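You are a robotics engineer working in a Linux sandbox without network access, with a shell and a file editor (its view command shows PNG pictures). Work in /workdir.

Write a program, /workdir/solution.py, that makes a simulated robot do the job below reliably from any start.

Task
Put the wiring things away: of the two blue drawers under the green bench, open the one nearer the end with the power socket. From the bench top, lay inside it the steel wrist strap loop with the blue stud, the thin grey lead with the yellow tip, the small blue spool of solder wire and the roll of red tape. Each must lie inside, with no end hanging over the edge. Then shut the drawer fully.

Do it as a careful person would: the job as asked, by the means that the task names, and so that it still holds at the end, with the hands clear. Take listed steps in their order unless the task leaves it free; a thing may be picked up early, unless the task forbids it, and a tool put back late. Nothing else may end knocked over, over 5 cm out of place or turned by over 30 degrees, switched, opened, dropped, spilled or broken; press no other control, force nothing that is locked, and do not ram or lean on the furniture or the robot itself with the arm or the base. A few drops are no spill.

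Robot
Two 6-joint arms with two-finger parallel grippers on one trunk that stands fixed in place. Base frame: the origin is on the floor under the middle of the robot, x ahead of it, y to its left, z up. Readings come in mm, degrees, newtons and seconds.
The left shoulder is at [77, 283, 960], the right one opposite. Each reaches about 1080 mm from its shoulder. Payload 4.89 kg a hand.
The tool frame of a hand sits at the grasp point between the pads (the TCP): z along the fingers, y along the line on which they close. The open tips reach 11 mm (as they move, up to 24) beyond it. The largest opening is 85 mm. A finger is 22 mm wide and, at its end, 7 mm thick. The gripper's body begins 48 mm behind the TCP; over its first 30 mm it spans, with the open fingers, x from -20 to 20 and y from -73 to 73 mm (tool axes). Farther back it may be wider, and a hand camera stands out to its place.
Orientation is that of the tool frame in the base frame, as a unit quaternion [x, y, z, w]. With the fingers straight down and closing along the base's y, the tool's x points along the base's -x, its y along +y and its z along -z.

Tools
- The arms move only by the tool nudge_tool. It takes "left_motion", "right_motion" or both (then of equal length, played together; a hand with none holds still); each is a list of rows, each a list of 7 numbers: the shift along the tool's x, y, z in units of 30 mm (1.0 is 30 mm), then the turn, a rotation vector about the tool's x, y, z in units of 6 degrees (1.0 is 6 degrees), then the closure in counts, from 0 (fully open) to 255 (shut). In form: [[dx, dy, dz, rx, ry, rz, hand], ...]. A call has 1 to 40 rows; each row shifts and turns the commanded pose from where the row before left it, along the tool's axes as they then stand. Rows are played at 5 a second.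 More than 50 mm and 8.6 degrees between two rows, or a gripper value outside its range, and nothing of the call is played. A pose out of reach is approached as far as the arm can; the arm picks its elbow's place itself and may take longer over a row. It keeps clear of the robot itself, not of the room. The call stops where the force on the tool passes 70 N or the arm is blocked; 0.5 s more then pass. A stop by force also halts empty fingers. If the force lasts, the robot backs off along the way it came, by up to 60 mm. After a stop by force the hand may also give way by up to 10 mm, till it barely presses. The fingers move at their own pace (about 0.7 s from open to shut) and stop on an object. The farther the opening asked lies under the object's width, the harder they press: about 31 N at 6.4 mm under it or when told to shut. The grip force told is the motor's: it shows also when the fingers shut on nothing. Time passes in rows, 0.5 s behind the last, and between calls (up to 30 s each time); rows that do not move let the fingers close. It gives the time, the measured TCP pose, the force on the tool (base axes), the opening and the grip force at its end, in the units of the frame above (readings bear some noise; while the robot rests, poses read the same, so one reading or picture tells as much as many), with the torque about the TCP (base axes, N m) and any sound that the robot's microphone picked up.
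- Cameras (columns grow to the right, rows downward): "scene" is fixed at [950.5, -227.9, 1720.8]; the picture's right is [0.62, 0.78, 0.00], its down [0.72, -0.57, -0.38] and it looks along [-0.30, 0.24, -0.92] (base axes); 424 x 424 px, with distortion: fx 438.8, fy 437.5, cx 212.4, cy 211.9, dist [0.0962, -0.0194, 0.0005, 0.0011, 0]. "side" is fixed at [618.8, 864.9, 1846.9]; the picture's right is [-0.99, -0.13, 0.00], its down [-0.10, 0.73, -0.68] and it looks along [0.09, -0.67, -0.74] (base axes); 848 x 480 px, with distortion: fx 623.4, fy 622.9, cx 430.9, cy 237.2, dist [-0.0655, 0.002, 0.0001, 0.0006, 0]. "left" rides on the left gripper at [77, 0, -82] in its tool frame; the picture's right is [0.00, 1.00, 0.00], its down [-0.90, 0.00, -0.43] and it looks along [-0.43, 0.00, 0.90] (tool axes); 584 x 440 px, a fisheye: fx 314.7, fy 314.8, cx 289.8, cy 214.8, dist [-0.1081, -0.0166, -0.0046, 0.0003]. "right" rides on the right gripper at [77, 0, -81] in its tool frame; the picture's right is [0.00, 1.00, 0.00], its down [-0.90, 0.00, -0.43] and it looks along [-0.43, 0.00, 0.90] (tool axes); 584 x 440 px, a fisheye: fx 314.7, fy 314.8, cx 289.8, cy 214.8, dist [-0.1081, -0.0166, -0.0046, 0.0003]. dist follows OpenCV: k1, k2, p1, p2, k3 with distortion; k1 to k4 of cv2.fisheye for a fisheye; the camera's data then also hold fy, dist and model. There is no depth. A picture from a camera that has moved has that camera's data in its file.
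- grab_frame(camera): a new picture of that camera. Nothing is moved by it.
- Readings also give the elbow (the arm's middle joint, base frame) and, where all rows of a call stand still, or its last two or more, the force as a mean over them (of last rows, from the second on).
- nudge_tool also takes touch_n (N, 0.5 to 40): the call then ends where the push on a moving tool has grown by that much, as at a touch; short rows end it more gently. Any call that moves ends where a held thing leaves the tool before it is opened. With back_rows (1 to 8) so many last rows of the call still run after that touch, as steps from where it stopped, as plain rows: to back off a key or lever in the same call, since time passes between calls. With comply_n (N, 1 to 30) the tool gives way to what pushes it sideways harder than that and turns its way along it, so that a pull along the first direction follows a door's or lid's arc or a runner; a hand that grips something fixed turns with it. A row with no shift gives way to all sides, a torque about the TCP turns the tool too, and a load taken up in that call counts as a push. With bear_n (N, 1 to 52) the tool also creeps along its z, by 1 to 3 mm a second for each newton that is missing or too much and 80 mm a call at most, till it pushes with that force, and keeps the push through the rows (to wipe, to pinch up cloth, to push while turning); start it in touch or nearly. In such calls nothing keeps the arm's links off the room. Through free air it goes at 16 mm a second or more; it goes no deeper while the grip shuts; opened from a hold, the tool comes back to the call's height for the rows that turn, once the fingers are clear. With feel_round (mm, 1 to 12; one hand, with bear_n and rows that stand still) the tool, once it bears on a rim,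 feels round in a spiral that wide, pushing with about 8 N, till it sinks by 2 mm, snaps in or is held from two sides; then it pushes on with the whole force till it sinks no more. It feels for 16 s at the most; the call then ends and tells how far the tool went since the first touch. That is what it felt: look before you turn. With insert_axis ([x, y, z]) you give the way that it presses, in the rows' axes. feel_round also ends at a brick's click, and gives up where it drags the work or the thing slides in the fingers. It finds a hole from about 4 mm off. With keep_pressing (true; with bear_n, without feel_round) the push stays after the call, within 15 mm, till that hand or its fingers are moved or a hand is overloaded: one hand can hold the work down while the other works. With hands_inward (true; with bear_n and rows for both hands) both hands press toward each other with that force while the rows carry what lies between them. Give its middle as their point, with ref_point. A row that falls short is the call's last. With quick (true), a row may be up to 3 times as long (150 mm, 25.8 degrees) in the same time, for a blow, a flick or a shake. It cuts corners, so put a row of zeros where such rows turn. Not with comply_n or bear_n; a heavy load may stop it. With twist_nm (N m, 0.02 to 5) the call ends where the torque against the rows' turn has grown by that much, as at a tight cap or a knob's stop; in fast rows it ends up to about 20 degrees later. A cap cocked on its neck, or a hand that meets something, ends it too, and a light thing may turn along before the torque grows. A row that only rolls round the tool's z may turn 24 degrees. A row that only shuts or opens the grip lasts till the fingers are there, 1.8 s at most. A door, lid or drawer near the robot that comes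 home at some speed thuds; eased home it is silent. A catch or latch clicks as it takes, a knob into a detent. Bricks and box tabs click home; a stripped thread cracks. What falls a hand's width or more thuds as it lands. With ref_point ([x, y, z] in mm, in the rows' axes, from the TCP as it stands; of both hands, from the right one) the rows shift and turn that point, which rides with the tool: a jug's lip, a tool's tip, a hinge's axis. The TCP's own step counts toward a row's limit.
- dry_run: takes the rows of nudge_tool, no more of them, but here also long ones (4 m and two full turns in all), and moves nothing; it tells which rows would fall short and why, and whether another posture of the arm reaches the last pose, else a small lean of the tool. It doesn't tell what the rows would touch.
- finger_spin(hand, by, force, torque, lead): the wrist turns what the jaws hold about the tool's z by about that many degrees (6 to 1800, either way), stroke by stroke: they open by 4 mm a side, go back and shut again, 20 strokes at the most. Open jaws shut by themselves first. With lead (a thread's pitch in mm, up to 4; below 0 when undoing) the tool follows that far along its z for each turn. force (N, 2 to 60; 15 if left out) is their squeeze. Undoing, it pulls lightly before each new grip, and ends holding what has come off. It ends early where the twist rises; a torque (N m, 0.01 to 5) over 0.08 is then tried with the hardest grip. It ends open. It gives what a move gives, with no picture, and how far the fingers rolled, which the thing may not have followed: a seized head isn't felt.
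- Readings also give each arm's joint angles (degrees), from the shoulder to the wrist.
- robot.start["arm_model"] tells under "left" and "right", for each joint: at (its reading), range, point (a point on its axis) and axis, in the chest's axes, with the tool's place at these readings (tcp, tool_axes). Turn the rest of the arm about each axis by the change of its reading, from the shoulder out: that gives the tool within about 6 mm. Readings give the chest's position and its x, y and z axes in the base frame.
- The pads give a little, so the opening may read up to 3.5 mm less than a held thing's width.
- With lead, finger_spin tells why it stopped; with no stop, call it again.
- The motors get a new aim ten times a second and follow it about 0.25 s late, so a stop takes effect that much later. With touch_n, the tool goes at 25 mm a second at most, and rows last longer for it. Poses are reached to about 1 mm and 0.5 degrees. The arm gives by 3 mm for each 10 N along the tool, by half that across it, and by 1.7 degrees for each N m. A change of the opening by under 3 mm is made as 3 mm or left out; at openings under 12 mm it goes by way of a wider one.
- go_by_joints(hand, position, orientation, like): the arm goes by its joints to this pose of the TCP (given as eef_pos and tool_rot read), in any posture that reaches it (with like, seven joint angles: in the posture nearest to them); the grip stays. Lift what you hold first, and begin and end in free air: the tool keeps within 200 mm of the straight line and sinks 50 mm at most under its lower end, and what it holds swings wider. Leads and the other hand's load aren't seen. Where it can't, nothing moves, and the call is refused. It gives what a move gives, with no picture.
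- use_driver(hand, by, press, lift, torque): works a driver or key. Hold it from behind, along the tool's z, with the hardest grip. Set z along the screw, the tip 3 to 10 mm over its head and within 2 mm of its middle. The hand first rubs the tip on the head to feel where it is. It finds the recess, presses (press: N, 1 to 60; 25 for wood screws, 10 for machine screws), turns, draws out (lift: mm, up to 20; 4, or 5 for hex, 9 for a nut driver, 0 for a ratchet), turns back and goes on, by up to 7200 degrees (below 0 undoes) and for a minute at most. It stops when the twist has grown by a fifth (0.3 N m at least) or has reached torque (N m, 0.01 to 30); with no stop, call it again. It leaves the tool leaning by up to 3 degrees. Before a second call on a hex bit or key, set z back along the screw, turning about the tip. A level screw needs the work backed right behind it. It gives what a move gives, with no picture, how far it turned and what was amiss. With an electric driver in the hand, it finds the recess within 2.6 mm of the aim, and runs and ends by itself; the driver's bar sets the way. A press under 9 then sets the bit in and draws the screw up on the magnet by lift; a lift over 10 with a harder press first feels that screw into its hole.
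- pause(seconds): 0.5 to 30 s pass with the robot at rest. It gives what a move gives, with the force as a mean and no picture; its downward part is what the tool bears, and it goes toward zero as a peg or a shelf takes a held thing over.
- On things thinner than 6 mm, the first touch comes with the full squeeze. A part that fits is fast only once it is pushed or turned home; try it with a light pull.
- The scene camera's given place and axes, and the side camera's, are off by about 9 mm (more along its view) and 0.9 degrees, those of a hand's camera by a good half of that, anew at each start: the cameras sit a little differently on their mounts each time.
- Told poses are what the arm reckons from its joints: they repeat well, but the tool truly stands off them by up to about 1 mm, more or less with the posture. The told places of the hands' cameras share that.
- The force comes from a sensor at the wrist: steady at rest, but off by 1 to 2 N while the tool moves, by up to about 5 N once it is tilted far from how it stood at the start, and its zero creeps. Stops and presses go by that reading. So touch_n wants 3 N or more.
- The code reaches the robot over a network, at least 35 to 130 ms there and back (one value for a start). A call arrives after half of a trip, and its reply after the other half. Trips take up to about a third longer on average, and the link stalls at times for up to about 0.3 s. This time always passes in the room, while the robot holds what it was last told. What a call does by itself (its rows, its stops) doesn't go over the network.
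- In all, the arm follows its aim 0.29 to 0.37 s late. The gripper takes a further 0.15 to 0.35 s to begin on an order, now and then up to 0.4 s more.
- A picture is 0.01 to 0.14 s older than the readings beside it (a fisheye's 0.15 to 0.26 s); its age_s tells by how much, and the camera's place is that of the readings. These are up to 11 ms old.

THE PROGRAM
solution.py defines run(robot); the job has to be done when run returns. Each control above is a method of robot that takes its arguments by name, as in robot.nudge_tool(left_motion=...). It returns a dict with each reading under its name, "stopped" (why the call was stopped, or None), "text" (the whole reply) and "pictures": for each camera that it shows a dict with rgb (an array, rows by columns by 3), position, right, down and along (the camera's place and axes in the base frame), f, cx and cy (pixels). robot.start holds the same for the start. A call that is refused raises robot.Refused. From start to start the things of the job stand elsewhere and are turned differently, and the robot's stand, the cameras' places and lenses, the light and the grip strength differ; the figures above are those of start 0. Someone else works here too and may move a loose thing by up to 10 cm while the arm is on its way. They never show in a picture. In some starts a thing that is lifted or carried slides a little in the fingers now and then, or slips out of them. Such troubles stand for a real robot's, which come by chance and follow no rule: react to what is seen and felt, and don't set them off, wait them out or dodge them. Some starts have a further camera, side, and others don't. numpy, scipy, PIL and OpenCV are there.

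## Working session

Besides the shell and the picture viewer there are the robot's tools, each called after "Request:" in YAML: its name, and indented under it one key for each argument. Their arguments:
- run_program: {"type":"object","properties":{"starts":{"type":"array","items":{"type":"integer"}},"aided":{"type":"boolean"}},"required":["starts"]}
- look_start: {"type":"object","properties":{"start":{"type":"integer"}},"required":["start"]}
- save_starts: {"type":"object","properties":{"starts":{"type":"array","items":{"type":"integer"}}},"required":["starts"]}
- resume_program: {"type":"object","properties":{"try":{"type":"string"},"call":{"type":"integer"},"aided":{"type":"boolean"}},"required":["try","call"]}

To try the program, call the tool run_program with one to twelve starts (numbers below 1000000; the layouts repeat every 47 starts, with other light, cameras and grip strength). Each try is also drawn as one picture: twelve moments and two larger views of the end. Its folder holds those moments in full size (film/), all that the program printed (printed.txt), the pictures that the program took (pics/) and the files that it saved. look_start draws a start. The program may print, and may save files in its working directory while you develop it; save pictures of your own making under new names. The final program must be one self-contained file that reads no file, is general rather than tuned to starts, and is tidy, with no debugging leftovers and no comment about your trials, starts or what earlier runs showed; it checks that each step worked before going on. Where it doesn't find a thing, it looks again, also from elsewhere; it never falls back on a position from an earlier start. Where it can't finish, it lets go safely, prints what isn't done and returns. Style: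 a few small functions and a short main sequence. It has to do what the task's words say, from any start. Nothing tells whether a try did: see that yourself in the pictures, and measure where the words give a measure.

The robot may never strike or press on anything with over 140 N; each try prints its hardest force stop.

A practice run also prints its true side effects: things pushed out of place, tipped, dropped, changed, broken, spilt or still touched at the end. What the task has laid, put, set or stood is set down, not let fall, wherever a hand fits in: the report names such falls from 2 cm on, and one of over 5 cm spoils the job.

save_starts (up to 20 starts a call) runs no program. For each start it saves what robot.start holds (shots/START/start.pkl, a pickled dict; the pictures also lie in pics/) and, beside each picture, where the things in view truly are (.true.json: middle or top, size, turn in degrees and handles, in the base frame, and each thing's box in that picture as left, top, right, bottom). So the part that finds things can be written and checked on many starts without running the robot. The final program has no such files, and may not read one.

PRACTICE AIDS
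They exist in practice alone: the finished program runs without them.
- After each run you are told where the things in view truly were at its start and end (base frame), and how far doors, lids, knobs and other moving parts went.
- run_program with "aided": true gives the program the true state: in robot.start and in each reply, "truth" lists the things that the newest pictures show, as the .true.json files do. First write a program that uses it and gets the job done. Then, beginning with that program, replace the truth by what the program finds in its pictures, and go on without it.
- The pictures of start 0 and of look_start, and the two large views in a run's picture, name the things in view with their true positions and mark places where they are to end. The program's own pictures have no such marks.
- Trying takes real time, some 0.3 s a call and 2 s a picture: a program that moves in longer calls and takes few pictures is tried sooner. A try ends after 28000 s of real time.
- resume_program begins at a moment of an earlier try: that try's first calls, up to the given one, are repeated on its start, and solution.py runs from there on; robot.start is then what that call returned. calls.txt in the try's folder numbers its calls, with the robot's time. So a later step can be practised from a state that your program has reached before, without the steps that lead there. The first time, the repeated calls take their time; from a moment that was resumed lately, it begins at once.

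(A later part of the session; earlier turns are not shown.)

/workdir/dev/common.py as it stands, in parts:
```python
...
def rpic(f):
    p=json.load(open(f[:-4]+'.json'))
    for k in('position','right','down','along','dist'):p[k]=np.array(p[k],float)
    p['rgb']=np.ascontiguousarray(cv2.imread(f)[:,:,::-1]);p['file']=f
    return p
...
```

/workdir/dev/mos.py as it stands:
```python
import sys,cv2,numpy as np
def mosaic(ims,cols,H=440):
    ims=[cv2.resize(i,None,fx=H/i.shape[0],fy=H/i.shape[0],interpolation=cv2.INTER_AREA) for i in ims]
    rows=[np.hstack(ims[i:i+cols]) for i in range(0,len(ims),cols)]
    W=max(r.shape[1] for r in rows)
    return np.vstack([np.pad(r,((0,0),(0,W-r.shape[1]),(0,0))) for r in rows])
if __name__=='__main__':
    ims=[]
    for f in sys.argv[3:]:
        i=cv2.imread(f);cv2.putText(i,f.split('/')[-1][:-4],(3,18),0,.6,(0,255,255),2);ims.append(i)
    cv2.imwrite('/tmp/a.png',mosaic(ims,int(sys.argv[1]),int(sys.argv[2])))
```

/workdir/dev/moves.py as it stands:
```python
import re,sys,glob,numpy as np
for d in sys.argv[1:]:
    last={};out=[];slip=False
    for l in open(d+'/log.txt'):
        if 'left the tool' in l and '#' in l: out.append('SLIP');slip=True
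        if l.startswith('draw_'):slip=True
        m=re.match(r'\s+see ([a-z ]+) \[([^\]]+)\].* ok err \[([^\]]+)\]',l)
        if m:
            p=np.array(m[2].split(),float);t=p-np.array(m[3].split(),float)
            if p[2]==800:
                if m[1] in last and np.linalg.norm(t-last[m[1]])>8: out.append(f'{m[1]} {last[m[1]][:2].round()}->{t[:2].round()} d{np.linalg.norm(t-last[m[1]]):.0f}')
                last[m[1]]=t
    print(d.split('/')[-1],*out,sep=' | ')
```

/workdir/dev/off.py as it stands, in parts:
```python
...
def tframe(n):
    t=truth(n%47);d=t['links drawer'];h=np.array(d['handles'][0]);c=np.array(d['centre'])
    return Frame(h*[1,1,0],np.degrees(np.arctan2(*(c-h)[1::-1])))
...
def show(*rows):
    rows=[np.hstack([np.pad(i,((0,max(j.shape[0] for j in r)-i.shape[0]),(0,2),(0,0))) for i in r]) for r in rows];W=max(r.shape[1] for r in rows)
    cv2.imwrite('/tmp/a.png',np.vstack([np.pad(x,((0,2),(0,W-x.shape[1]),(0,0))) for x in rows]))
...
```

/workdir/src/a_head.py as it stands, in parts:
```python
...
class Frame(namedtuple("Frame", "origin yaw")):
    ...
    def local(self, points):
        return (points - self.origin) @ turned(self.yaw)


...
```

Request:
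run_program:
  starts: [41,1,5,7,8,9,10,15,27,42,44,11]
  aided: true

```text
start 41: the program ran to its end; ended at 896 s after 490 calls; force stops 0; side effects: none; picture: runs/011_start41/film.png
truly, at the start (base frame, mm): links drawer middle [782.0, -496.0, 633.0], slid to 0.0 (shut 0.0, open 363.0); steel wrist band middle [802.0, -724.0, 808.0], turned -177.0 degrees; crimped lead middle [372.0, -784.0, 804.0], turned -50.0 degrees; solder wire spool middle [754.0, -812.0, 818.0], turned 119.0 degrees; insulating tape middle [742.0, -475.0, 809.0], turned -152.0 degrees; loose-sleeved battery link middle [516.0, -929.0, 805.0], turned -132.0 degrees; continuity tester power switch middle [770.0, -881.0, 846.0], turned to 0.0 degrees (shut 0.0, open 90.0); heat gun middle [901.0, -544.0, 885.0], turned -112.0 degrees; heat gun switch middle [926.0, -481.0, 977.0], slid to 0.0 (shut 0.0, open 14.0)
truly, at the end (base frame, mm): links drawer middle [782.0, -496.0, 633.0], slid to -0.0 (shut 0.0, open 363.0); steel wrist band middle [791.0, -354.0, 613.0], turned -93.0 degrees; crimped lead middle [871.0, -458.0, 609.0], turned 78.0 degrees; solder wire spool middle [710.0, -534.0, 633.0], turned -102.0 degrees; insulating tape middle [701.0, -607.0, 614.0], turned -57.0 degrees; loose-sleeved battery link middle [516.0, -929.0, 805.0], turned -132.0 degrees
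truly, parts that move: links drawer slides from 0 (shut) to 363 (open) mm: 0 at the start, 0 to 339.9 on the way, -0 at the end; continuity tester power switch turns from 0 (shut) to 90 (open) degrees: 0 at the start, 0 to 0 on the way, 0 at the end; heat gun switch slides from 0 (shut) to 14 (open) mm: 0 at the start, 0 to 0 on the way, 0 at the end; continuity tester lid turns from 0 (shut) to 85 (open) degrees: -0 at the start, -0 to -0 on the way, -0 at the end; continuity tester start button slides from 0 (shut) to 4 (open) mm: -0 at the start, -0 to -0 on the way, -0 at the end
A try to put away the wrist strap failed: the fingers do not hold it
A try to put away the solder spool failed: the right hand did not arrive: stopped in row 11 (right hand): the held thing left the tool; the commanded pose is now the measured one
A try to put away the solder spool failed: it is not to be seen in the drawer
A try to put away the solder spool failed: it is not in sight
A try to put away the solder spool failed: it is not in sight
A try to put away the solder spool failed: it is not in sight
A try to put away the solder spool failed: it is not in sight
Not done: the solder spool is not in the drawer.

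start 1: the program ran to its end; ended at 392 s after 193 calls; force stops 0; side effects: none; picture: runs/011_start1/film.png
truly, at the start (base frame, mm): links drawer middle [834.0, 277.0, 633.0], slid to 0.0 (shut 0.0, open 363.0); steel wrist band middle [1005.0, 109.0, 808.0], turned -9.0 degrees; crimped lead middle [783.0, 86.0, 804.0], turned -95.0 degrees; solder wire spool middle [934.0, 3.0, 818.0], turned -100.0 degrees; insulating tape middle [808.0, 253.0, 809.0], turned -27.0 degrees; battery link middle [701.0, 616.0, 809.0], turned -87.0 degrees; battery link middle [737.0, 612.0, 809.0], turned -82.0 degrees; heat gun switch middle [921.0, 393.0, 977.0], slid to 0.0 (shut 0.0, open 14.0); links tray middle [753.0, 621.0, 820.0], turned -85.0 degrees; battery link middle [772.0, 616.0, 809.0], turned -83.0 degrees; heat gun middle [950.0, 331.0, 885.0], turned -65.0 degrees; battery link middle [806.0, 626.0, 809.0], turned -86.0 degrees
truly, at the end (base frame, mm): links drawer middle [834.0, 277.0, 633.0], slid to -0.0 (shut 0.0, open 363.0); steel wrist band middle [766.0, 129.0, 613.0], turned -126.0 degrees; crimped lead middle [839.0, 190.0, 609.0], turned -40.0 degrees; solder wire spool middle [936.0, 149.0, 623.0], turned -175.0 degrees; insulating tape middle [733.0, 376.0, 614.0], turned 42.0 degrees
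truly, parts that move: links drawer slides from 0 (shut) to 363 (open) mm: 0 at the start, 0 to 338.3 on the way, -0 at the end; heat gun switch slides from 0 (shut) to 14 (open) mm: 0 at the start, 0 to 0 on the way, 0 at the end; continuity tester power switch turns from 0 (shut) to 90 (open) degrees: 0 at the start, 0 to 0 on the way, 0 at the end; continuity tester lid turns from 0 (shut) to 85 (open) degrees: -0 at the start, -0 to -0 on the way, -0 at the end; continuity tester start button slides from 0 (shut) to 4 (open) mm: -0 at the start, -0 to -0 on the way, -0 at the end
A try to put away the wrist strap failed: the fingers do not hold it
All four lie in the shut drawer.

start 5: the program ran to its end; ended at 328 s after 173 calls; force stops 0; side effects: none; picture: runs/011_start5/film.png
truly, at the start (base frame, mm): links drawer middle [934.0, 68.0, 633.0], slid to 0.0 (shut 0.0, open 363.0); steel wrist band middle [872.0, -165.0, 808.0], turned 61.0 degrees; crimped lead middle [813.0, -328.0, 804.0], turned 115.0 degrees; solder wire spool middle [844.0, -40.0, 818.0], turned 110.0 degrees; insulating tape middle [823.0, 235.0, 809.0], turned -94.0 degrees
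truly, at the end (base frame, mm): links drawer middle [934.0, 68.0, 633.0], slid to 0.0 (shut 0.0, open 363.0); steel wrist band middle [856.0, 188.0, 613.0], turned -35.0 degrees; crimped lead middle [976.0, 150.0, 612.0], turned -65.0 degrees; solder wire spool middle [890.0, -4.0, 623.0], turned 84.0 degrees; insulating tape middle [933.0, -72.0, 614.0], turned 90.0 degrees
truly, parts that move: links drawer slides from 0 (shut) to 363 (open) mm: 0 at the start, 0 to 340.2 on the way, 0 at the end; heat gun switch slides from 0 (shut) to 14 (open) mm: 0 at the start, 0 to 0 on the way, 0 at the end; continuity tester power switch turns from 0 (shut) to 90 (open) degrees: 0 at the start, 0 to 0 on the way, 0 at the end; continuity tester lid turns from 0 (shut) to 85 (open) degrees: -0 at the start, -0 to -0 on the way, -0 at the end; continuity tester start button slides from 0 (shut) to 4 (open) mm: -0 at the start, -0 to -0 on the way, -0 at the end
All four lie in the shut drawer.

start 7: the program ran to its end; ended at 416 s after 218 calls; force stops 0; side effects: none; picture: runs/011_start7/film.png
truly, at the start (base frame, mm): links drawer middle [897.0, 242.0, 633.0], slid to 0.0 (shut 0.0, open 363.0); steel wrist band middle [744.0, 247.0, 808.0], turned 164.0 degrees; crimped lead middle [840.0, 79.0, 804.0], turned 74.0 degrees; solder wire spool middle [949.0, -117.0, 818.0], turned -130.0 degrees; insulating tape middle [943.0, 124.0, 809.0], turned 23.0 degrees; battery link middle [763.0, 581.0, 809.0], turned -87.0 degrees; battery link middle [799.0, 577.0, 809.0], turned -82.0 degrees; links tray middle [815.0, 586.0, 820.0], turned -85.0 degrees; battery link middle [834.0, 581.0, 809.0], turned -83.0 degrees; heat gun switch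 middle [984.0, 359.0, 977.0], slid to 0.0 (shut 0.0, open 14.0); battery link middle [868.0, 591.0, 809.0], turned -86.0 degrees
truly, at the end (base frame, mm): links drawer middle [897.0, 242.0, 633.0], slid to 0.0 (shut 0.0, open 363.0); steel wrist band middle [797.0, 337.0, 615.0], turned -43.0 degrees; crimped lead middle [921.0, 332.0, 611.0], turned -54.0 degrees; solder wire spool middle [884.0, 155.0, 623.0], turned -162.0 degrees; insulating tape middle [840.0, 101.0, 614.0], turned -69.0 degrees
truly, parts that move: links drawer slides from 0 (shut) to 363 (open) mm: 0 at the start, 0 to 336.8 on the way, 0 at the end; heat gun switch slides from 0 (shut) to 14 (open) mm: 0 at the start, 0 to 0 on the way, 0 at the end; continuity tester power switch turns from 0 (shut) to 90 (open) degrees: 0 at the start, 0 to 0 on the way, 0 at the end; continuity tester lid turns from 0 (shut) to 85 (open) degrees: -0 at the start, -0 to -0 on the way, -0 at the end; continuity tester start button slides from 0 (shut) to 4 (open) mm: -0 at the start, -0 to -0 on the way, -0 at the end
A try to put away the lead failed: the left hand did not arrive: stopped in row 31 (left hand): the held thing left the tool; the commanded pose is now the measured one
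A try to put away the solder spool failed: the right hand did not arrive: stopped in row 12 (right hand): the held thing left the tool; the commanded pose is now the measured one
A try to put away the tape failed: the fingers do not hold it
All four lie in the shut drawer.

start 8: the program ran to its end; ended at 355 s after 188 calls; force stops 0; side effects: none; picture: runs/011_start8/film.png
truly, at the start (base frame, mm): links drawer middle [915.0, 190.0, 633.0], slid to 0.0 (shut 0.0, open 363.0); steel wrist band middle [988.0, -76.0, 808.0], turned 92.0 degrees; crimped lead middle [891.0, -159.0, 804.0], turned 122.0 degrees; solder wire spool middle [807.0, -7.0, 818.0], turned 153.0 degrees; insulating tape middle [794.0, 129.0, 809.0], turned 1.0 degrees; battery link middle [813.0, 540.0, 809.0], turned -92.0 degrees; battery link middle [848.0, 532.0, 809.0], turned -87.0 degrees; links tray middle [865.0, 540.0, 820.0], turned -90.0 degrees; battery link middle [883.0, 533.0, 809.0], turned -88.0 degrees; heat gun switch middle [1012.0, 298.0, 977.0], slid to 0.0 (shut 0.0, open 14.0)
truly, at the end (base frame, mm): links drawer middle [915.0, 190.0, 633.0], slid to -0.0 (shut 0.0, open 363.0); steel wrist band middle [1001.0, 38.0, 613.0], turned -15.0 degrees; crimped lead middle [918.0, 310.0, 609.0], turned -45.0 degrees; solder wire spool middle [1059.0, 283.0, 633.0], turned 90.0 degrees; insulating tape middle [881.0, 110.0, 614.0], turned -14.0 degrees
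truly, parts that move: links drawer slides from 0 (shut) to 363 (open) mm: 0 at the start, 0 to 338.2 on the way, -0 at the end; heat gun switch slides from 0 (shut) to 14 (open) mm: 0 at the start, 0 to 0 on the way, 0 at the end; continuity tester power switch turns from 0 (shut) to 90 (open) degrees: 0 at the start, 0 to 0 on the way, 0 at the end; continuity tester lid turns from 0 (shut) to 85 (open) degrees: -0 at the start, -0 to -0 on the way, -0 at the end; continuity tester start button slides from 0 (shut) to 4 (open) mm: -0 at the start, -0 to -0 on the way, -0 at the end
A try to put away the solder spool failed: the right hand did not arrive: stopped in row 14 (right hand): the held thing left the tool; the commanded pose is now the measured one
All four lie in the shut drawer.

start 9: the program ran to its end; ended at 335 s after 171 calls; force stops 0; side effects: none; picture: runs/011_start9/film.png
truly, at the start (base frame, mm): links drawer middle [864.0, 116.0, 633.0], slid to 0.0 (shut 0.0, open 363.0); steel wrist band middle [814.0, 75.0, 808.0], turned -53.0 degrees; crimped lead middle [678.0, -336.0, 804.0], turned 84.0 degrees; solder wire spool middle [857.0, -293.0, 818.0], turned -123.0 degrees; insulating tape middle [740.0, -75.0, 809.0], turned -167.0 degrees; loose-sleeved battery link middle [929.0, -388.0, 805.0], turned -93.0 degrees; heat gun switch middle [967.0, 218.0, 977.0], slid to 0.0 (shut 0.0, open 14.0); hardener cup middle [878.0, -596.0, 847.0], turned -63.0 degrees; battery link middle [782.0, 470.0, 809.0], turned -95.0 degrees; battery link middle [816.0, 461.0, 809.0], turned -90.0 degrees; heat gun middle [987.0, 153.0, 885.0], turned -73.0 degrees; links tray middle [834.0, 468.0, 820.0], turned -93.0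 degrees; loose-sleeved battery link middle [998.0, -392.0, 805.0], turned -93.0 degrees; battery link middle [851.0, 460.0, 809.0], turned -91.0 degrees; mixing stick middle [700.0, -727.0, 803.0], turned -88.0 degrees
truly, at the end (base frame, mm): links drawer middle [864.0, 116.0, 633.0], slid to 0.0 (shut 0.0, open 363.0); steel wrist band middle [782.0, 225.0, 613.0], turned -38.0 degrees; crimped lead middle [908.0, 204.0, 609.0], turned -63.0 degrees; solder wire spool middle [823.0, 31.0, 623.0], turned 9.0 degrees; insulating tape middle [876.0, -28.0, 614.0], turned -80.0 degrees
truly, parts that move: links drawer slides from 0 (shut) to 363 (open) mm: 0 at the start, 0 to 337.3 on the way, 0 at the end; heat gun switch slides from 0 (shut) to 14 (open) mm: 0 at the start, 0 to 0 on the way, 0 at the end; continuity tester power switch turns from 0 (shut) to 90 (open) degrees: 0 at the start, 0 to 0 on the way, 0 at the end; continuity tester lid turns from 0 (shut) to 85 (open) degrees: -0 at the start, -0 to -0 on the way, -0 at the end; continuity tester start button slides from 0 (shut) to 4 (open) mm: -0 at the start, -0 to -0 on the way, -0 at the end
All four lie in the shut drawer.

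start 10: the program ran to its end; ended at 447 s after 224 calls; force stops 0; side effects: none; picture: runs/011_start10/film.png
truly, at the start (base frame, mm): links drawer middle [864.0, 63.0, 633.0], slid to 0.0 (shut 0.0, open 363.0); steel wrist band middle [726.0, 144.0, 808.0], turned 84.0 degrees; crimped lead middle [966.0, -296.0, 804.0], turned 26.0 degrees; solder wire spool middle [1069.0, -131.0, 818.0], turned -143.0 degrees; insulating tape middle [762.0, -73.0, 809.0], turned 72.0 degrees; battery link middle [778.0, 416.0, 809.0], turned -94.0 degrees; battery link middle [813.0, 407.0, 809.0], turned -90.0 degrees
truly, at the end (base frame, mm): links drawer middle [864.0, 63.0, 633.0], slid to -0.0 (shut 0.0, open 363.0); steel wrist band middle [780.0, 172.0, 613.0], turned -42.0 degrees; crimped lead middle [809.0, -22.0, 609.0], turned 88.0 degrees; solder wire spool middle [860.0, -56.0, 623.0], turned 159.0 degrees; insulating tape middle [889.0, 197.0, 614.0], turned -114.0 degrees
truly, parts that move: links drawer slides from 0 (shut) to 363 (open) mm: 0 at the start, 0 to 337.4 on the way, -0 at the end; heat gun switch slides from 0 (shut) to 14 (open) mm: 0 at the start, 0 to 0 on the way, 0 at the end; continuity tester power switch turns from 0 (shut) to 90 (open) degrees: 0 at the start, 0 to 0 on the way, 0 at the end; continuity tester lid turns from 0 (shut) to 85 (open) degrees: -0 at the start, -0 to -0 on the way, -0 at the end; continuity tester start button slides from 0 (shut) to 4 (open) mm: -0 at the start, -0 to -0 on the way, -0 at the end
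A try to put away the lead failed: the right hand did not arrive: stopped in row 12 (right hand): the held thing left the tool; the commanded pose is now the measured one
A try to put away the tape failed: the right hand did not arrive: stopped in row 15 (right hand): the held thing left the tool; the commanded pose is now the measured one
A try to put away the tape failed: the fingers do not hold it
All four lie in the shut drawer.

start 15: the program ran to its end; ended at 1055 s after 542 calls; force stops 0; side effects: none; picture: runs/011_start15/film.png
truly, at the start (base frame, mm): links drawer middle [828.0, 251.0, 633.0], slid to 0.0 (shut 0.0, open 363.0); steel wrist band middle [1014.0, -3.0, 808.0], turned -142.0 degrees; crimped lead middle [738.0, -110.0, 804.0], turned -44.0 degrees; solder wire spool middle [895.0, 50.0, 818.0], turned -52.0 degrees; insulating tape middle [691.0, 81.0, 809.0], turned -118.0 degrees; battery link middle [714.0, 597.0, 809.0], turned -90.0 degrees; heat gun switch middle [921.0, 362.0, 977.0], slid to 0.0 (shut 0.0, open 14.0); battery link middle [750.0, 591.0, 809.0], turned -85.0 degrees; links tray middle [766.0, 599.0, 820.0], turned -88.0 degrees; battery link middle [785.0, 593.0, 809.0], turned -86.0 degrees; heat gun middle [947.0, 299.0, 885.0], turned -68.0 degrees
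truly, at the end (base frame, mm): links drawer middle [828.0, 251.0, 633.0], slid to 0.0 (shut 0.0, open 363.0); steel wrist band middle [932.0, 114.0, 613.0], turned 134.0 degrees; crimped lead middle [807.0, 195.0, 609.0], turned 77.0 degrees; solder wire spool middle [753.0, 116.0, 623.0], turned -170.0 degrees; insulating tape middle [731.0, 356.0, 614.0], turned -11.0 degrees
truly, parts that move: links drawer slides from 0 (shut) to 363 (open) mm: 0 at the start, 0 to 338.6 on the way, 0 at the end; heat gun switch slides from 0 (shut) to 14 (open) mm: 0 at the start, 0 to 0 on the way, 0 at the end; continuity tester power switch turns from 0 (shut) to 90 (open) degrees: 0 at the start, 0 to 0 on the way, 0 at the end; continuity tester lid turns from 0 (shut) to 85 (open) degrees: -0 at the start, -0 to -0 on the way, -0 at the end; continuity tester start button slides from 0 (shut) to 4 (open) mm: -0 at the start, -0 to -0 on the way, -0 at the end
A try to put away the wrist strap failed: it is not to be seen in the drawer
A try to put away the wrist strap failed: it is not in sight
A try to put away the wrist strap failed: it is not in sight
A try to put away the wrist strap failed: it is not in sight
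A try to put away the wrist strap failed: it is not in sight
A try to put away the wrist strap failed: it is not in sight
Not done: the wrist strap is not in the drawer.

start 27: the program ran to its end; ended at 335 s after 175 calls; force stops 0; side effects: none; picture: runs/011_start27/film.png
truly, at the start (base frame, mm): links drawer middle [863.0, 219.0, 633.0], slid to 0.0 (shut 0.0, open 363.0); steel wrist band middle [840.0, -85.0, 808.0], turned -84.0 degrees; crimped lead middle [730.0, 103.0, 804.0], turned 94.0 degrees; solder wire spool middle [1049.0, 58.0, 818.0], turned -82.0 degrees; insulating tape middle [834.0, 404.0, 809.0], turned -59.0 degrees; battery link middle [744.0, 563.0, 809.0], turned -89.0 degrees; battery link middle [779.0, 558.0, 809.0], turned -84.0 degrees; links tray middle [796.0, 566.0, 820.0], turned -87.0 degrees; battery link middle [814.0, 560.0, 809.0], turned -85.0 degrees; heat gun switch middle [954.0, 332.0, 977.0], slid to 0.0 (shut 0.0, open 14.0); battery link middle [849.0, 568.0, 809.0], turned -88.0 degrees; heat gun middle [981.0, 269.0, 885.0], turned -67.0 degrees
truly, at the end (base frame, mm): links drawer middle [863.0, 219.0, 633.0], slid to -0.0 (shut 0.0, open 363.0); steel wrist band middle [767.0, 318.0, 615.0], turned -53.0 degrees; crimped lead middle [858.0, 137.0, 609.0], turned -42.0 degrees; solder wire spool middle [959.0, 87.0, 623.0], turned -152.0 degrees; insulating tape middle [867.0, 349.0, 617.0], turned -75.0 degrees
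truly, parts that move: links drawer slides from 0 (shut) to 363 (open) mm: 0 at the start, 0 to 336.8 on the way, -0 at the end; heat gun switch slides from 0 (shut) to 14 (open) mm: 0 at the start, 0 to 0 on the way, 0 at the end; continuity tester power switch turns from 0 (shut) to 90 (open) degrees: 0 at the start, 0 to 0 on the way, 0 at the end; continuity tester lid turns from 0 (shut) to 85 (open) degrees: -0 at the start, -0 to -0 on the way, -0 at the end; continuity tester start button slides from 0 (shut) to 4 (open) mm: -0 at the start, -0 to -0 on the way, -0 at the end
All four lie in the shut drawer.

start 42: the program ran to its end; ended at 377 s after 187 calls; force stops 0; side effects: none; picture: runs/011_start42/film.png
truly, at the start (base frame, mm): links drawer middle [890.0, 19.0, 633.0], slid to 0.0 (shut 0.0, open 363.0); steel wrist band middle [753.0, -210.0, 808.0], turned -179.0 degrees; crimped lead middle [826.0, -121.0, 804.0], turned 79.0 degrees; solder wire spool middle [1088.0, -230.0, 818.0], turned 162.0 degrees; insulating tape middle [819.0, 165.0, 809.0], turned -67.0 degrees; battery link middle [822.0, 376.0, 809.0], turned -97.0 degrees
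truly, at the end (base frame, mm): links drawer middle [890.0, 19.0, 633.0], slid to 0.0 (shut 0.0, open 363.0); steel wrist band middle [813.0, 141.0, 613.0], turned 111.0 degrees; crimped lead middle [880.0, -66.0, 609.0], turned 130.0 degrees; solder wire spool middle [915.0, 162.0, 623.0], turned -120.0 degrees; insulating tape middle [836.0, -89.0, 614.0], turned 118.0 degrees
truly, parts that move: links drawer slides from 0 (shut) to 363 (open) mm: 0 at the start, 0 to 339.5 on the way, 0 at the end; heat gun switch slides from 0 (shut) to 14 (open) mm: 0 at the start, 0 to 0 on the way, 0 at the end; continuity tester power switch turns from 0 (shut) to 90 (open) degrees: 0 at the start, 0 to 0 on the way, 0 at the end; continuity tester lid turns from 0 (shut) to 85 (open) degrees: -0 at the start, -0 to -0 on the way, -0 at the end; continuity tester start button slides from 0 (shut) to 4 (open) mm: -0 at the start, -0 to -0 on the way, -0 at the end
A try to put away the solder spool failed: the fingers do not hold it
All four lie in the shut drawer.

start 44: the program ran to its end; ended at 341 s after 175 calls; force stops 0; side effects: none; picture: runs/011_start44/film.png
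truly, at the start (base frame, mm): links drawer middle [871.0, 115.0, 633.0], slid to 0.0 (shut 0.0, open 363.0); steel wrist band middle [724.0, 56.0, 808.0], turned 178.0 degrees; crimped lead middle [799.0, -116.0, 804.0], turned -4.0 degrees; solder wire spool middle [780.0, -52.0, 818.0], turned -131.0 degrees; insulating tape middle [838.0, 248.0, 809.0], turned 66.0 degrees; battery link middle [767.0, 463.0, 809.0], turned -92.0 degrees; battery link middle [802.0, 456.0, 809.0], turned -87.0 degrees; links tray middle [819.0, 464.0, 820.0], turned -90.0 degrees; battery link middle [837.0, 457.0, 809.0], turned -88.0 degrees; battery link middle [872.0, 464.0, 809.0], turned -91.0 degrees; heat gun switch middle [967.0, 223.0, 977.0], slid to 0.0 (shut 0.0, open 14.0); heat gun middle [991.0, 159.0, 885.0], turned -70.0 degrees
truly, at the end (base frame, mm): links drawer middle [871.0, 115.0, 633.0], slid to 0.0 (shut 0.0, open 363.0); steel wrist band middle [780.0, 224.0, 613.0], turned -53.0 degrees; crimped lead middle [895.0, 216.0, 611.0], turned -59.0 degrees; solder wire spool middle [832.0, 41.0, 623.0], turned 20.0 degrees; insulating tape middle [877.0, -23.0, 614.0], turned 46.0 degrees
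truly, parts that move: links drawer slides from 0 (shut) to 363 (open) mm: 0 at the start, 0 to 341.4 on the way, 0 at the end; heat gun switch slides from 0 (shut) to 14 (open) mm: 0 at the start, 0 to 0 on the way, 0 at the end; continuity tester power switch turns from 0 (shut) to 90 (open) degrees: 0 at the start, 0 to 0 on the way, 0 at the end; continuity tester lid turns from 0 (shut) to 85 (open) degrees: -0 at the start, -0 to -0 on the way, -0 at the end; continuity tester start button slides from 0 (shut) to 4 (open) mm: -0 at the start, -0 to -0 on the way, -0 at the end
All four lie in the shut drawer.

start 11: the program ran to its end; ended at 329 s after 176 calls; force stops 0; side effects: none; picture: runs/011_start11/film.png
truly, at the start (base frame, mm): links drawer middle [900.0, 134.0, 633.0], slid to 0.0 (shut 0.0, open 363.0); steel wrist band middle [813.0, -29.0, 808.0], turned 72.0 degrees; crimped lead middle [763.0, -251.0, 804.0], turned -101.0 degrees; solder wire spool middle [882.0, -130.0, 818.0], turned -74.0 degrees; insulating tape middle [858.0, 224.0, 809.0], turned -115.0 degrees; battery link middle [806.0, 485.0, 809.0], turned -93.0 degrees; battery link middle [841.0, 477.0, 809.0], turned -88.0 degrees; heat gun switch middle [1000.0, 239.0, 977.0], slid to 0.0 (shut 0.0, open 14.0); links tray middle [858.0, 485.0, 820.0], turned -91.0 degrees; battery link middle [876.0, 477.0, 809.0], turned -89.0 degrees; battery link middle [911.0, 483.0, 809.0], turned -92.0 degrees; heat gun middle [1022.0, 175.0, 885.0], turned -71.0 degrees
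truly, at the end (base frame, mm): links drawer middle [900.0, 134.0, 633.0], slid to 0.0 (shut 0.0, open 363.0); steel wrist band middle [812.0, 243.0, 613.0], turned -37.0 degrees; crimped lead middle [877.0, 85.0, 609.0], turned -106.0 degrees; solder wire spool middle [903.0, 27.0, 623.0], turned -105.0 degrees; insulating tape middle [804.0, -8.0, 614.0], turned 64.0 degrees
truly, parts that move: links drawer slides from 0 (shut) to 363 (open) mm: 0 at the start, 0 to 340.1 on the way, 0 at the end; heat gun switch slides from 0 (shut) to 14 (open) mm: 0 at the start, 0 to 0 on the way, 0 at the end; continuity tester power switch turns from 0 (shut) to 90 (open) degrees: 0 at the start, 0 to 0 on the way, 0 at the end; continuity tester lid turns from 0 (shut) to 85 (open) degrees: -0 at the start, -0 to -0 on the way, -0 at the end; continuity tester start button slides from 0 (shut) to 4 (open) mm: -0 at the start, -0 to -0 on the way, -0 at the end
All four lie in the shut drawer.
```

```bash
cd /workdir; cp -r runs/011_* data/; python dev/moves.py runs/011*; for r in 41 7 8 10 1 42; do echo == $r; grep -v ' pic ' runs/011_start$r/log.txt | grep -B4 -E '#.*left the tool|pick_up TROUBLE' | grep -v '^--' | sed -E 's/stopped in row ([0-9]+) \((left|right) hand\): the force on the tool changed by as much as was asked.{0,40}/TOUCH \1 /; s/; the commanded.{0,30}//' | cut -c1-170; done
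```

```text
011_start1 | wrist strap [1000.  110.]->[932. 158.] d83
011_start10 | SLIP | lead [ 966. -296.]->[ 864. -182.] d153 | SLIP | tape [762. -73.]->[738. -53.] d31 | tape [738. -53.]->[ 718. -117.] d67
011_start11
011_start15
011_start27
011_start41 | SLIP | wrist strap [ 807. -724.]->[ 843. -731.] d36 | SLIP | solder spool [ 754. -812.]->[ 685. -673.] d156
011_start42 | solder spool [1088. -230.]->[1062. -144.] d90
011_start44
011_start5
011_start7 | SLIP | lead [840.  79.]->[771. 132.] d87 | SLIP | solder spool [ 949. -117.]->[907. -88.] d51 | tape [943. 124.]->[850.  90.] d99
011_start8 | SLIP | solder spool [807.  -7.]->[782.  47.] d60 | SLIP
011_start9
== 41
pick_up
  #79 t141 r 2 rows g0  [ 807.1 -722.7  885.6] F [-0.3  0.2  0. ] w 85.2 
  #80 t145 r 14 rows g0 {'touch_n': 6} [ 807.5 -723.1  820.9] F [-0.2  0.1 -0.2] w 85.2 
  #81 t147 r 1 rows g255  [ 807.5 -723.1  821.1] F [0.5 0.  1.5] w 62.7 
  #82 t149 r 4 rows g255  [ 807.1 -721.9  865. ] F [ 0.3  0.2 -0.6] w 0.0 stopped in row 4 (right hand): the held thing left the tool
pick_up TROUBLE the fingers do not hold it
  #133 t247 r 2 rows g0  [ 722.8 -792.   881.6] F [-0.2 -0.7 -1.2] w 85.2 
  #134 t251 r 14 rows g0 {'touch_n': 6} [ 750.8 -807.4  825.7] F [-0.2 -0.5 -1.3] w 85.2 
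  #135 t253 r 1 rows g255  [ 750.7 -807.7  826. ] F [ 0.  -0.7 -1.2] w 55.2 
  #136 t255 r 5 rows g255  [ 728.7 -795.9  870. ] F [ 0.1 -0.2 -4.2] w 55.2 
  #138 t258 r 31 rows g255  [ 661.9 -600.2  870.8] F [-0.9 -1.  -1.2] w 0.0 stopped in row 11 (right hand): the held thing left the tool
== 7
  #95 t164 l 2 rows g171  [839.4  79.7 889.8] F [0.3 0.4 0.2] w 28.3 
  #96 t168 l 14 rows g171 {'touch_n': 6} [841.5  81.2 825.2] F [ 0.3  0.3 -0.2] w 28.3 
  #97 t169 l 1 rows g255  [841.4  81.3 825.4] F [0.4 0.2 0.3] w 7.2 
  #98 t171 l 4 rows g255  [840.3  80.7 869.5] F [ 0.6  0.5 -0.8] w 7.2 
  #100 t178 l 40 rows g255  [764.2 151.5 869.3] F [ 0.7  0.3 -0.3] w 0.0 stopped in row 31 (left hand): the held thing left the tool
  #132 t244 r 2 rows g0  [ 941.4 -123.8  888.4] F [-0.5  0.7  0.6] w 85.1 
  #133 t247 r 14 rows g0 {'touch_n': 6} [ 951.9 -118.1  824.9] F [-0.5  0.4  0.5] w 85.1 
  #134 t250 r 1 rows g255  [ 951.4 -118.2  825.3] F [-1.6 -0.3  2.8] w 55.7 
  #135 t251 r 4 rows g255  [ 944.3 -122.8  868.6] F [-0.4  1.1 -3.5] w 55.7 
  #137 t255 r 40 rows g255  [882.3 -44.1 868.2] F [-0.2  0.5 -0.5] w 0.0 stopped in row 12 (right hand): the held thing left the tool
  #169 t319 l 15 rows g0 {'touch_n': 6} [942.9 125.1 822.1] F [ 0.3 -0.2  0.3] w 85.1 
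  #170 t321 l 1 rows g255  [943.2 124.3 826.4] F [-0.9  0.6  7.8] w 0.0 
  #171 t323 l 1 rows g0  [942.9 124.5 826. ] F [ 0.5 -0.3  0. ] w 85.1 
  #172 t325 l 4 rows g0  [934.8 124.3 863.6] F [ 0.3  0.1 -0.3] w 85.1 
pick_up TROUBLE the fingers do not hold it
== 8
  #116 t219 r 2 rows g0  [803.6  -7.4 888.2] F [0.2 0.  0.4] w 84.8 
  #117 t222 r 15 rows g0 {'touch_n': 6} [805.2  -7.4 822. ] F [ 0.  -0.1  1. ] w 84.8 
  #118 t225 r 1 rows g255  [805.1  -7.3 822.2] F [-0.6  0.   1.6] w 54.8 
  #119 t226 r 4 rows g255  [804.6  -7.  867.5] F [ 0.1  0.1 -2.7] w 54.8 
  #121 t230 r 38 rows g255  [792.1  59.6 867.2] F [ 0.6 -0.1  0.4] w 12.8 stopped in row 14 (right hand): the held thing left the tool
  #133 t253 l 2 rows g0  [781.6  46.2 888.3] F [-0.1  0.6 -0.9] w 85.2 
  #134 t256 l 15 rows g0 {'touch_n': 6} [782.   46.  822.4] F [-0.2  0.  -0.3] w 85.2 
  #135 t258 l 1 rows g255  [782.   46.  822.4] F [-0.1  0.8 -0.4] w 55.6 
  #136 t260 l 4 rows g255  [781.2  46.6 868. ] F [-0.1 -0.3 -3.7] w 55.6 
  #138 t265 l 33 rows g255  [653.7 105.4 867.8] F [ 0.4  0.2 -0.4] w 0.0 stopped in row 21 (left hand): the held thing left the toolheard: thud
== 10
  #101 t191 r 2 rows g171  [ 960.3 -299.8  890.5] F [-0.4 -0.2  0.1] w 28.1 
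  #102 t195 r 15 rows g171 {'touch_n': 6} [ 965.6 -297.7  826.1] F [-0.2  0.5  0.4] w 28.1 
  #103 t197 r 1 rows g255  [ 965.6 -297.7  826.1] F [0.  0.5 0.4] w 7.3 
  #104 t198 r 4 rows g255  [ 962.5 -297.8  870.4] F [-0.3 -0.2 -0.8] w 7.3 
  #106 t202 r 37 rows g255  [ 821.2 -133.5  869.3] F [ 0.5  0.  -0.3] w 0.0 stopped in row 12 (right hand): the held thing left the tool
  #156 t294 r 2 rows g0  [760.6 -74.6 886. ] F [-0.1  0.2 -0.2] w 85.3 
  #157 t297 r 14 rows g0 {'touch_n': 6} [760.3 -73.8 821.3] F [-0.1 -0.1  0.1] w 85.3 
  #158 t300 r 1 rows g255  [760.2 -73.8 821.4] F [0.2 0.  0.3] w 60.3 
  #159 t301 r 4 rows g255  [759.6 -75.  866.4] F [ 0.2  0.6 -1. ] w 60.3 
  #161 t306 r 32 rows g255  [686.2  32.4 866.5] F [ 0.1  0.4 -0.2] w 0.0 stopped in row 15 (right hand): the held thing left the tool
  #174 t336 l 14 rows g0 {'touch_n': 6} [738.7 -54.  821.4] F [ 0.4 -0.5  0.3] w 85.3 
  #175 t338 l 1 rows g255  [738.4 -54.1 823.9] F [-2.4 -0.2  5.9] w 0.0 
  #176 t341 l 1 rows g0  [738.4 -54.1 824. ] F [ 0.2 -0.1 -0.5] w 84.8 
  #177 t342 l 4 rows g0  [738.2 -53.2 863.3] F [ 0.6 -0.2 -0.7] w 84.8 
pick_up TROUBLE the fingers do not hold it
== 1
  #82 t159 l 14 rows g0 {'touch_n': 6} [997.5 109.3 822.8] F [-0.6  0.4 -0.7] w 85.2 
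  #83 t161 l 1 rows g255  [997.4 107.8 825.4] F [-1.8 -1.3  2.6] w 0.0 
  #84 t163 l 1 rows g0  [997.2 108.  825. ] F [-0.9  0.3 -0.7] w 85.2 
  #85 t165 l 5 rows g0  [972.6 105.6 867.1] F [-0.6  1.2 -1. ] w 85.2 
pick_up TROUBLE the fingers do not hold it
== 42
  #117 t227 r 15 rows g0 {'touch_n': 6} [1083.4 -230.   824.6] F [0.3 0.8 1.4] w 84.7 
  #118 t229 r 1 rows g255  [1083.7 -229.1  825.3] F [0.  0.2 1.7] w 0.0 
  #119 t231 r 1 rows g0  [1083.7 -229.8  824.8] F [0.6 0.4 0.9] w 85.1 
  #120 t233 r 5 rows g0  [1045.7 -223.4  869.7] F [-0.4  0.6  0.6] w 85.1 
pick_up TROUBLE the fingers do not hold it
```

```bash
cd /workdir && grep 'see wrist.*605' runs/011_start15/log.txt; grep 'see solder' runs/011_start41/log.txt | tail -7; grep 'see solder' runs/011_start8/log.txt | tail -5; python - <<'E'
import sys;sys.path.insert(0,'dev')
from off import *
ims=[]
for n,k in ((15,[1,3]),(41,[3,4,5]),(8,[-1])):
    F=tframe(n);fs=sorted(glob.glob(f'/workdir/data/011_start{n}/pics/*t.png'))
    ins=[f for f in fs if abs(rpic(f)['position'][2]-960)<8 and F.local(rpic(f)['position'])[0]<-150]
    ims+=[cv2.imread(ins[i]) for i in k]
show(ims[:3],ims[3:])
E
```

```text
    see wrist strap [556.  170.5 605. ] yaw 127 s0.33 d20.5 NO err [-461.9  170.5 -203. ] tilt 0
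    see wrist strap [595.1  97.7 605. ] yaw 126 s0.56 d17.2 NO err [-2.3 -0.7 -8. ] tilt 0
    see wrist strap [595.7  95.8 605. ] yaw 135 s0.42 d21.9 NO err [-1.8 -2.6 -8. ] tilt 0
    see wrist strap [597.1  96.8 605. ] yaw 126 s0.55 d16.8 NO err [-0.4 -1.6 -8. ] tilt 0
    see wrist strap [596.4  96.2 605. ] yaw 140 s0.47 d19.2 NO err [-1.  -2.2 -8. ] tilt 0
    see wrist strap [596.6  96.2 605. ] yaw 146 s0.48 d19.0 NO err [-0.9 -2.2 -8. ] tilt 0
    see wrist strap [595.   97.7 605. ] yaw 127 s0.58 d16.6 NO err [-2.5 -0.7 -8. ] tilt 0
    see solder spool [ 754.5 -810.2  800. ] yaw 0 s1.00 d3.5 ok err [  0.5   1.8 -18. ] tilt 0
    see solder spool [ 754.9 -810.6  800. ] yaw 0 s1.00 d4.5 ok err [  0.9   1.4 -18. ] tilt 0
    see solder spool [ 684.5 -673.1  800. ] EDGE yaw 18 s1.00 d6.2 ok err [ -0.5  -0.1 -28. ] tilt 90
    see solder spool [ 686.4 -671.8  800. ] EDGE yaw 18 s0.79 d7.9 ok err [  1.4   1.2 -28. ] tilt 90
    see solder spool [ 456.5 -305.8  605. ] EDGE yaw 79 s0.32 d19.8 NO err [  0.5   2.2 -28. ] tilt 90
    see solder spool [ 508.9 -313.8  605. ] yaw 0 s0.26 d21.1 NO err [ 52.9  -5.8 -28. ] tilt 90
    see solder spool [ 456.5 -306.1  605. ] EDGE yaw 79 s0.39 d18.3 NO err [  0.5   1.9 -28. ] tilt 90
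    see solder spool [804.2  -7.4 800. ] yaw 0 s1.00 d3.7 ok err [ -2.8  -0.4 -18. ] tilt 0
    see solder spool [784.1  49.9 800. ] yaw 0 s0.88 d8.4 ok err [  2.1   2.9 -18. ] tilt 0
    see solder spool [781.4  46.4 800. ] yaw 0 s1.00 d3.7 ok err [ -0.6  -0.6 -18. ] tilt 0
    see solder spool [715.7 281.2 605. ] EDGE yaw 89 s0.99 d8.8 ok err [ -5.3  -0.8 -28. ] tilt 90
    see solder spool [715.9 281.2 605. ] EDGE yaw 89 s0.92 d10.3 ok err [ -5.1  -0.8 -28. ] tilt 90
```

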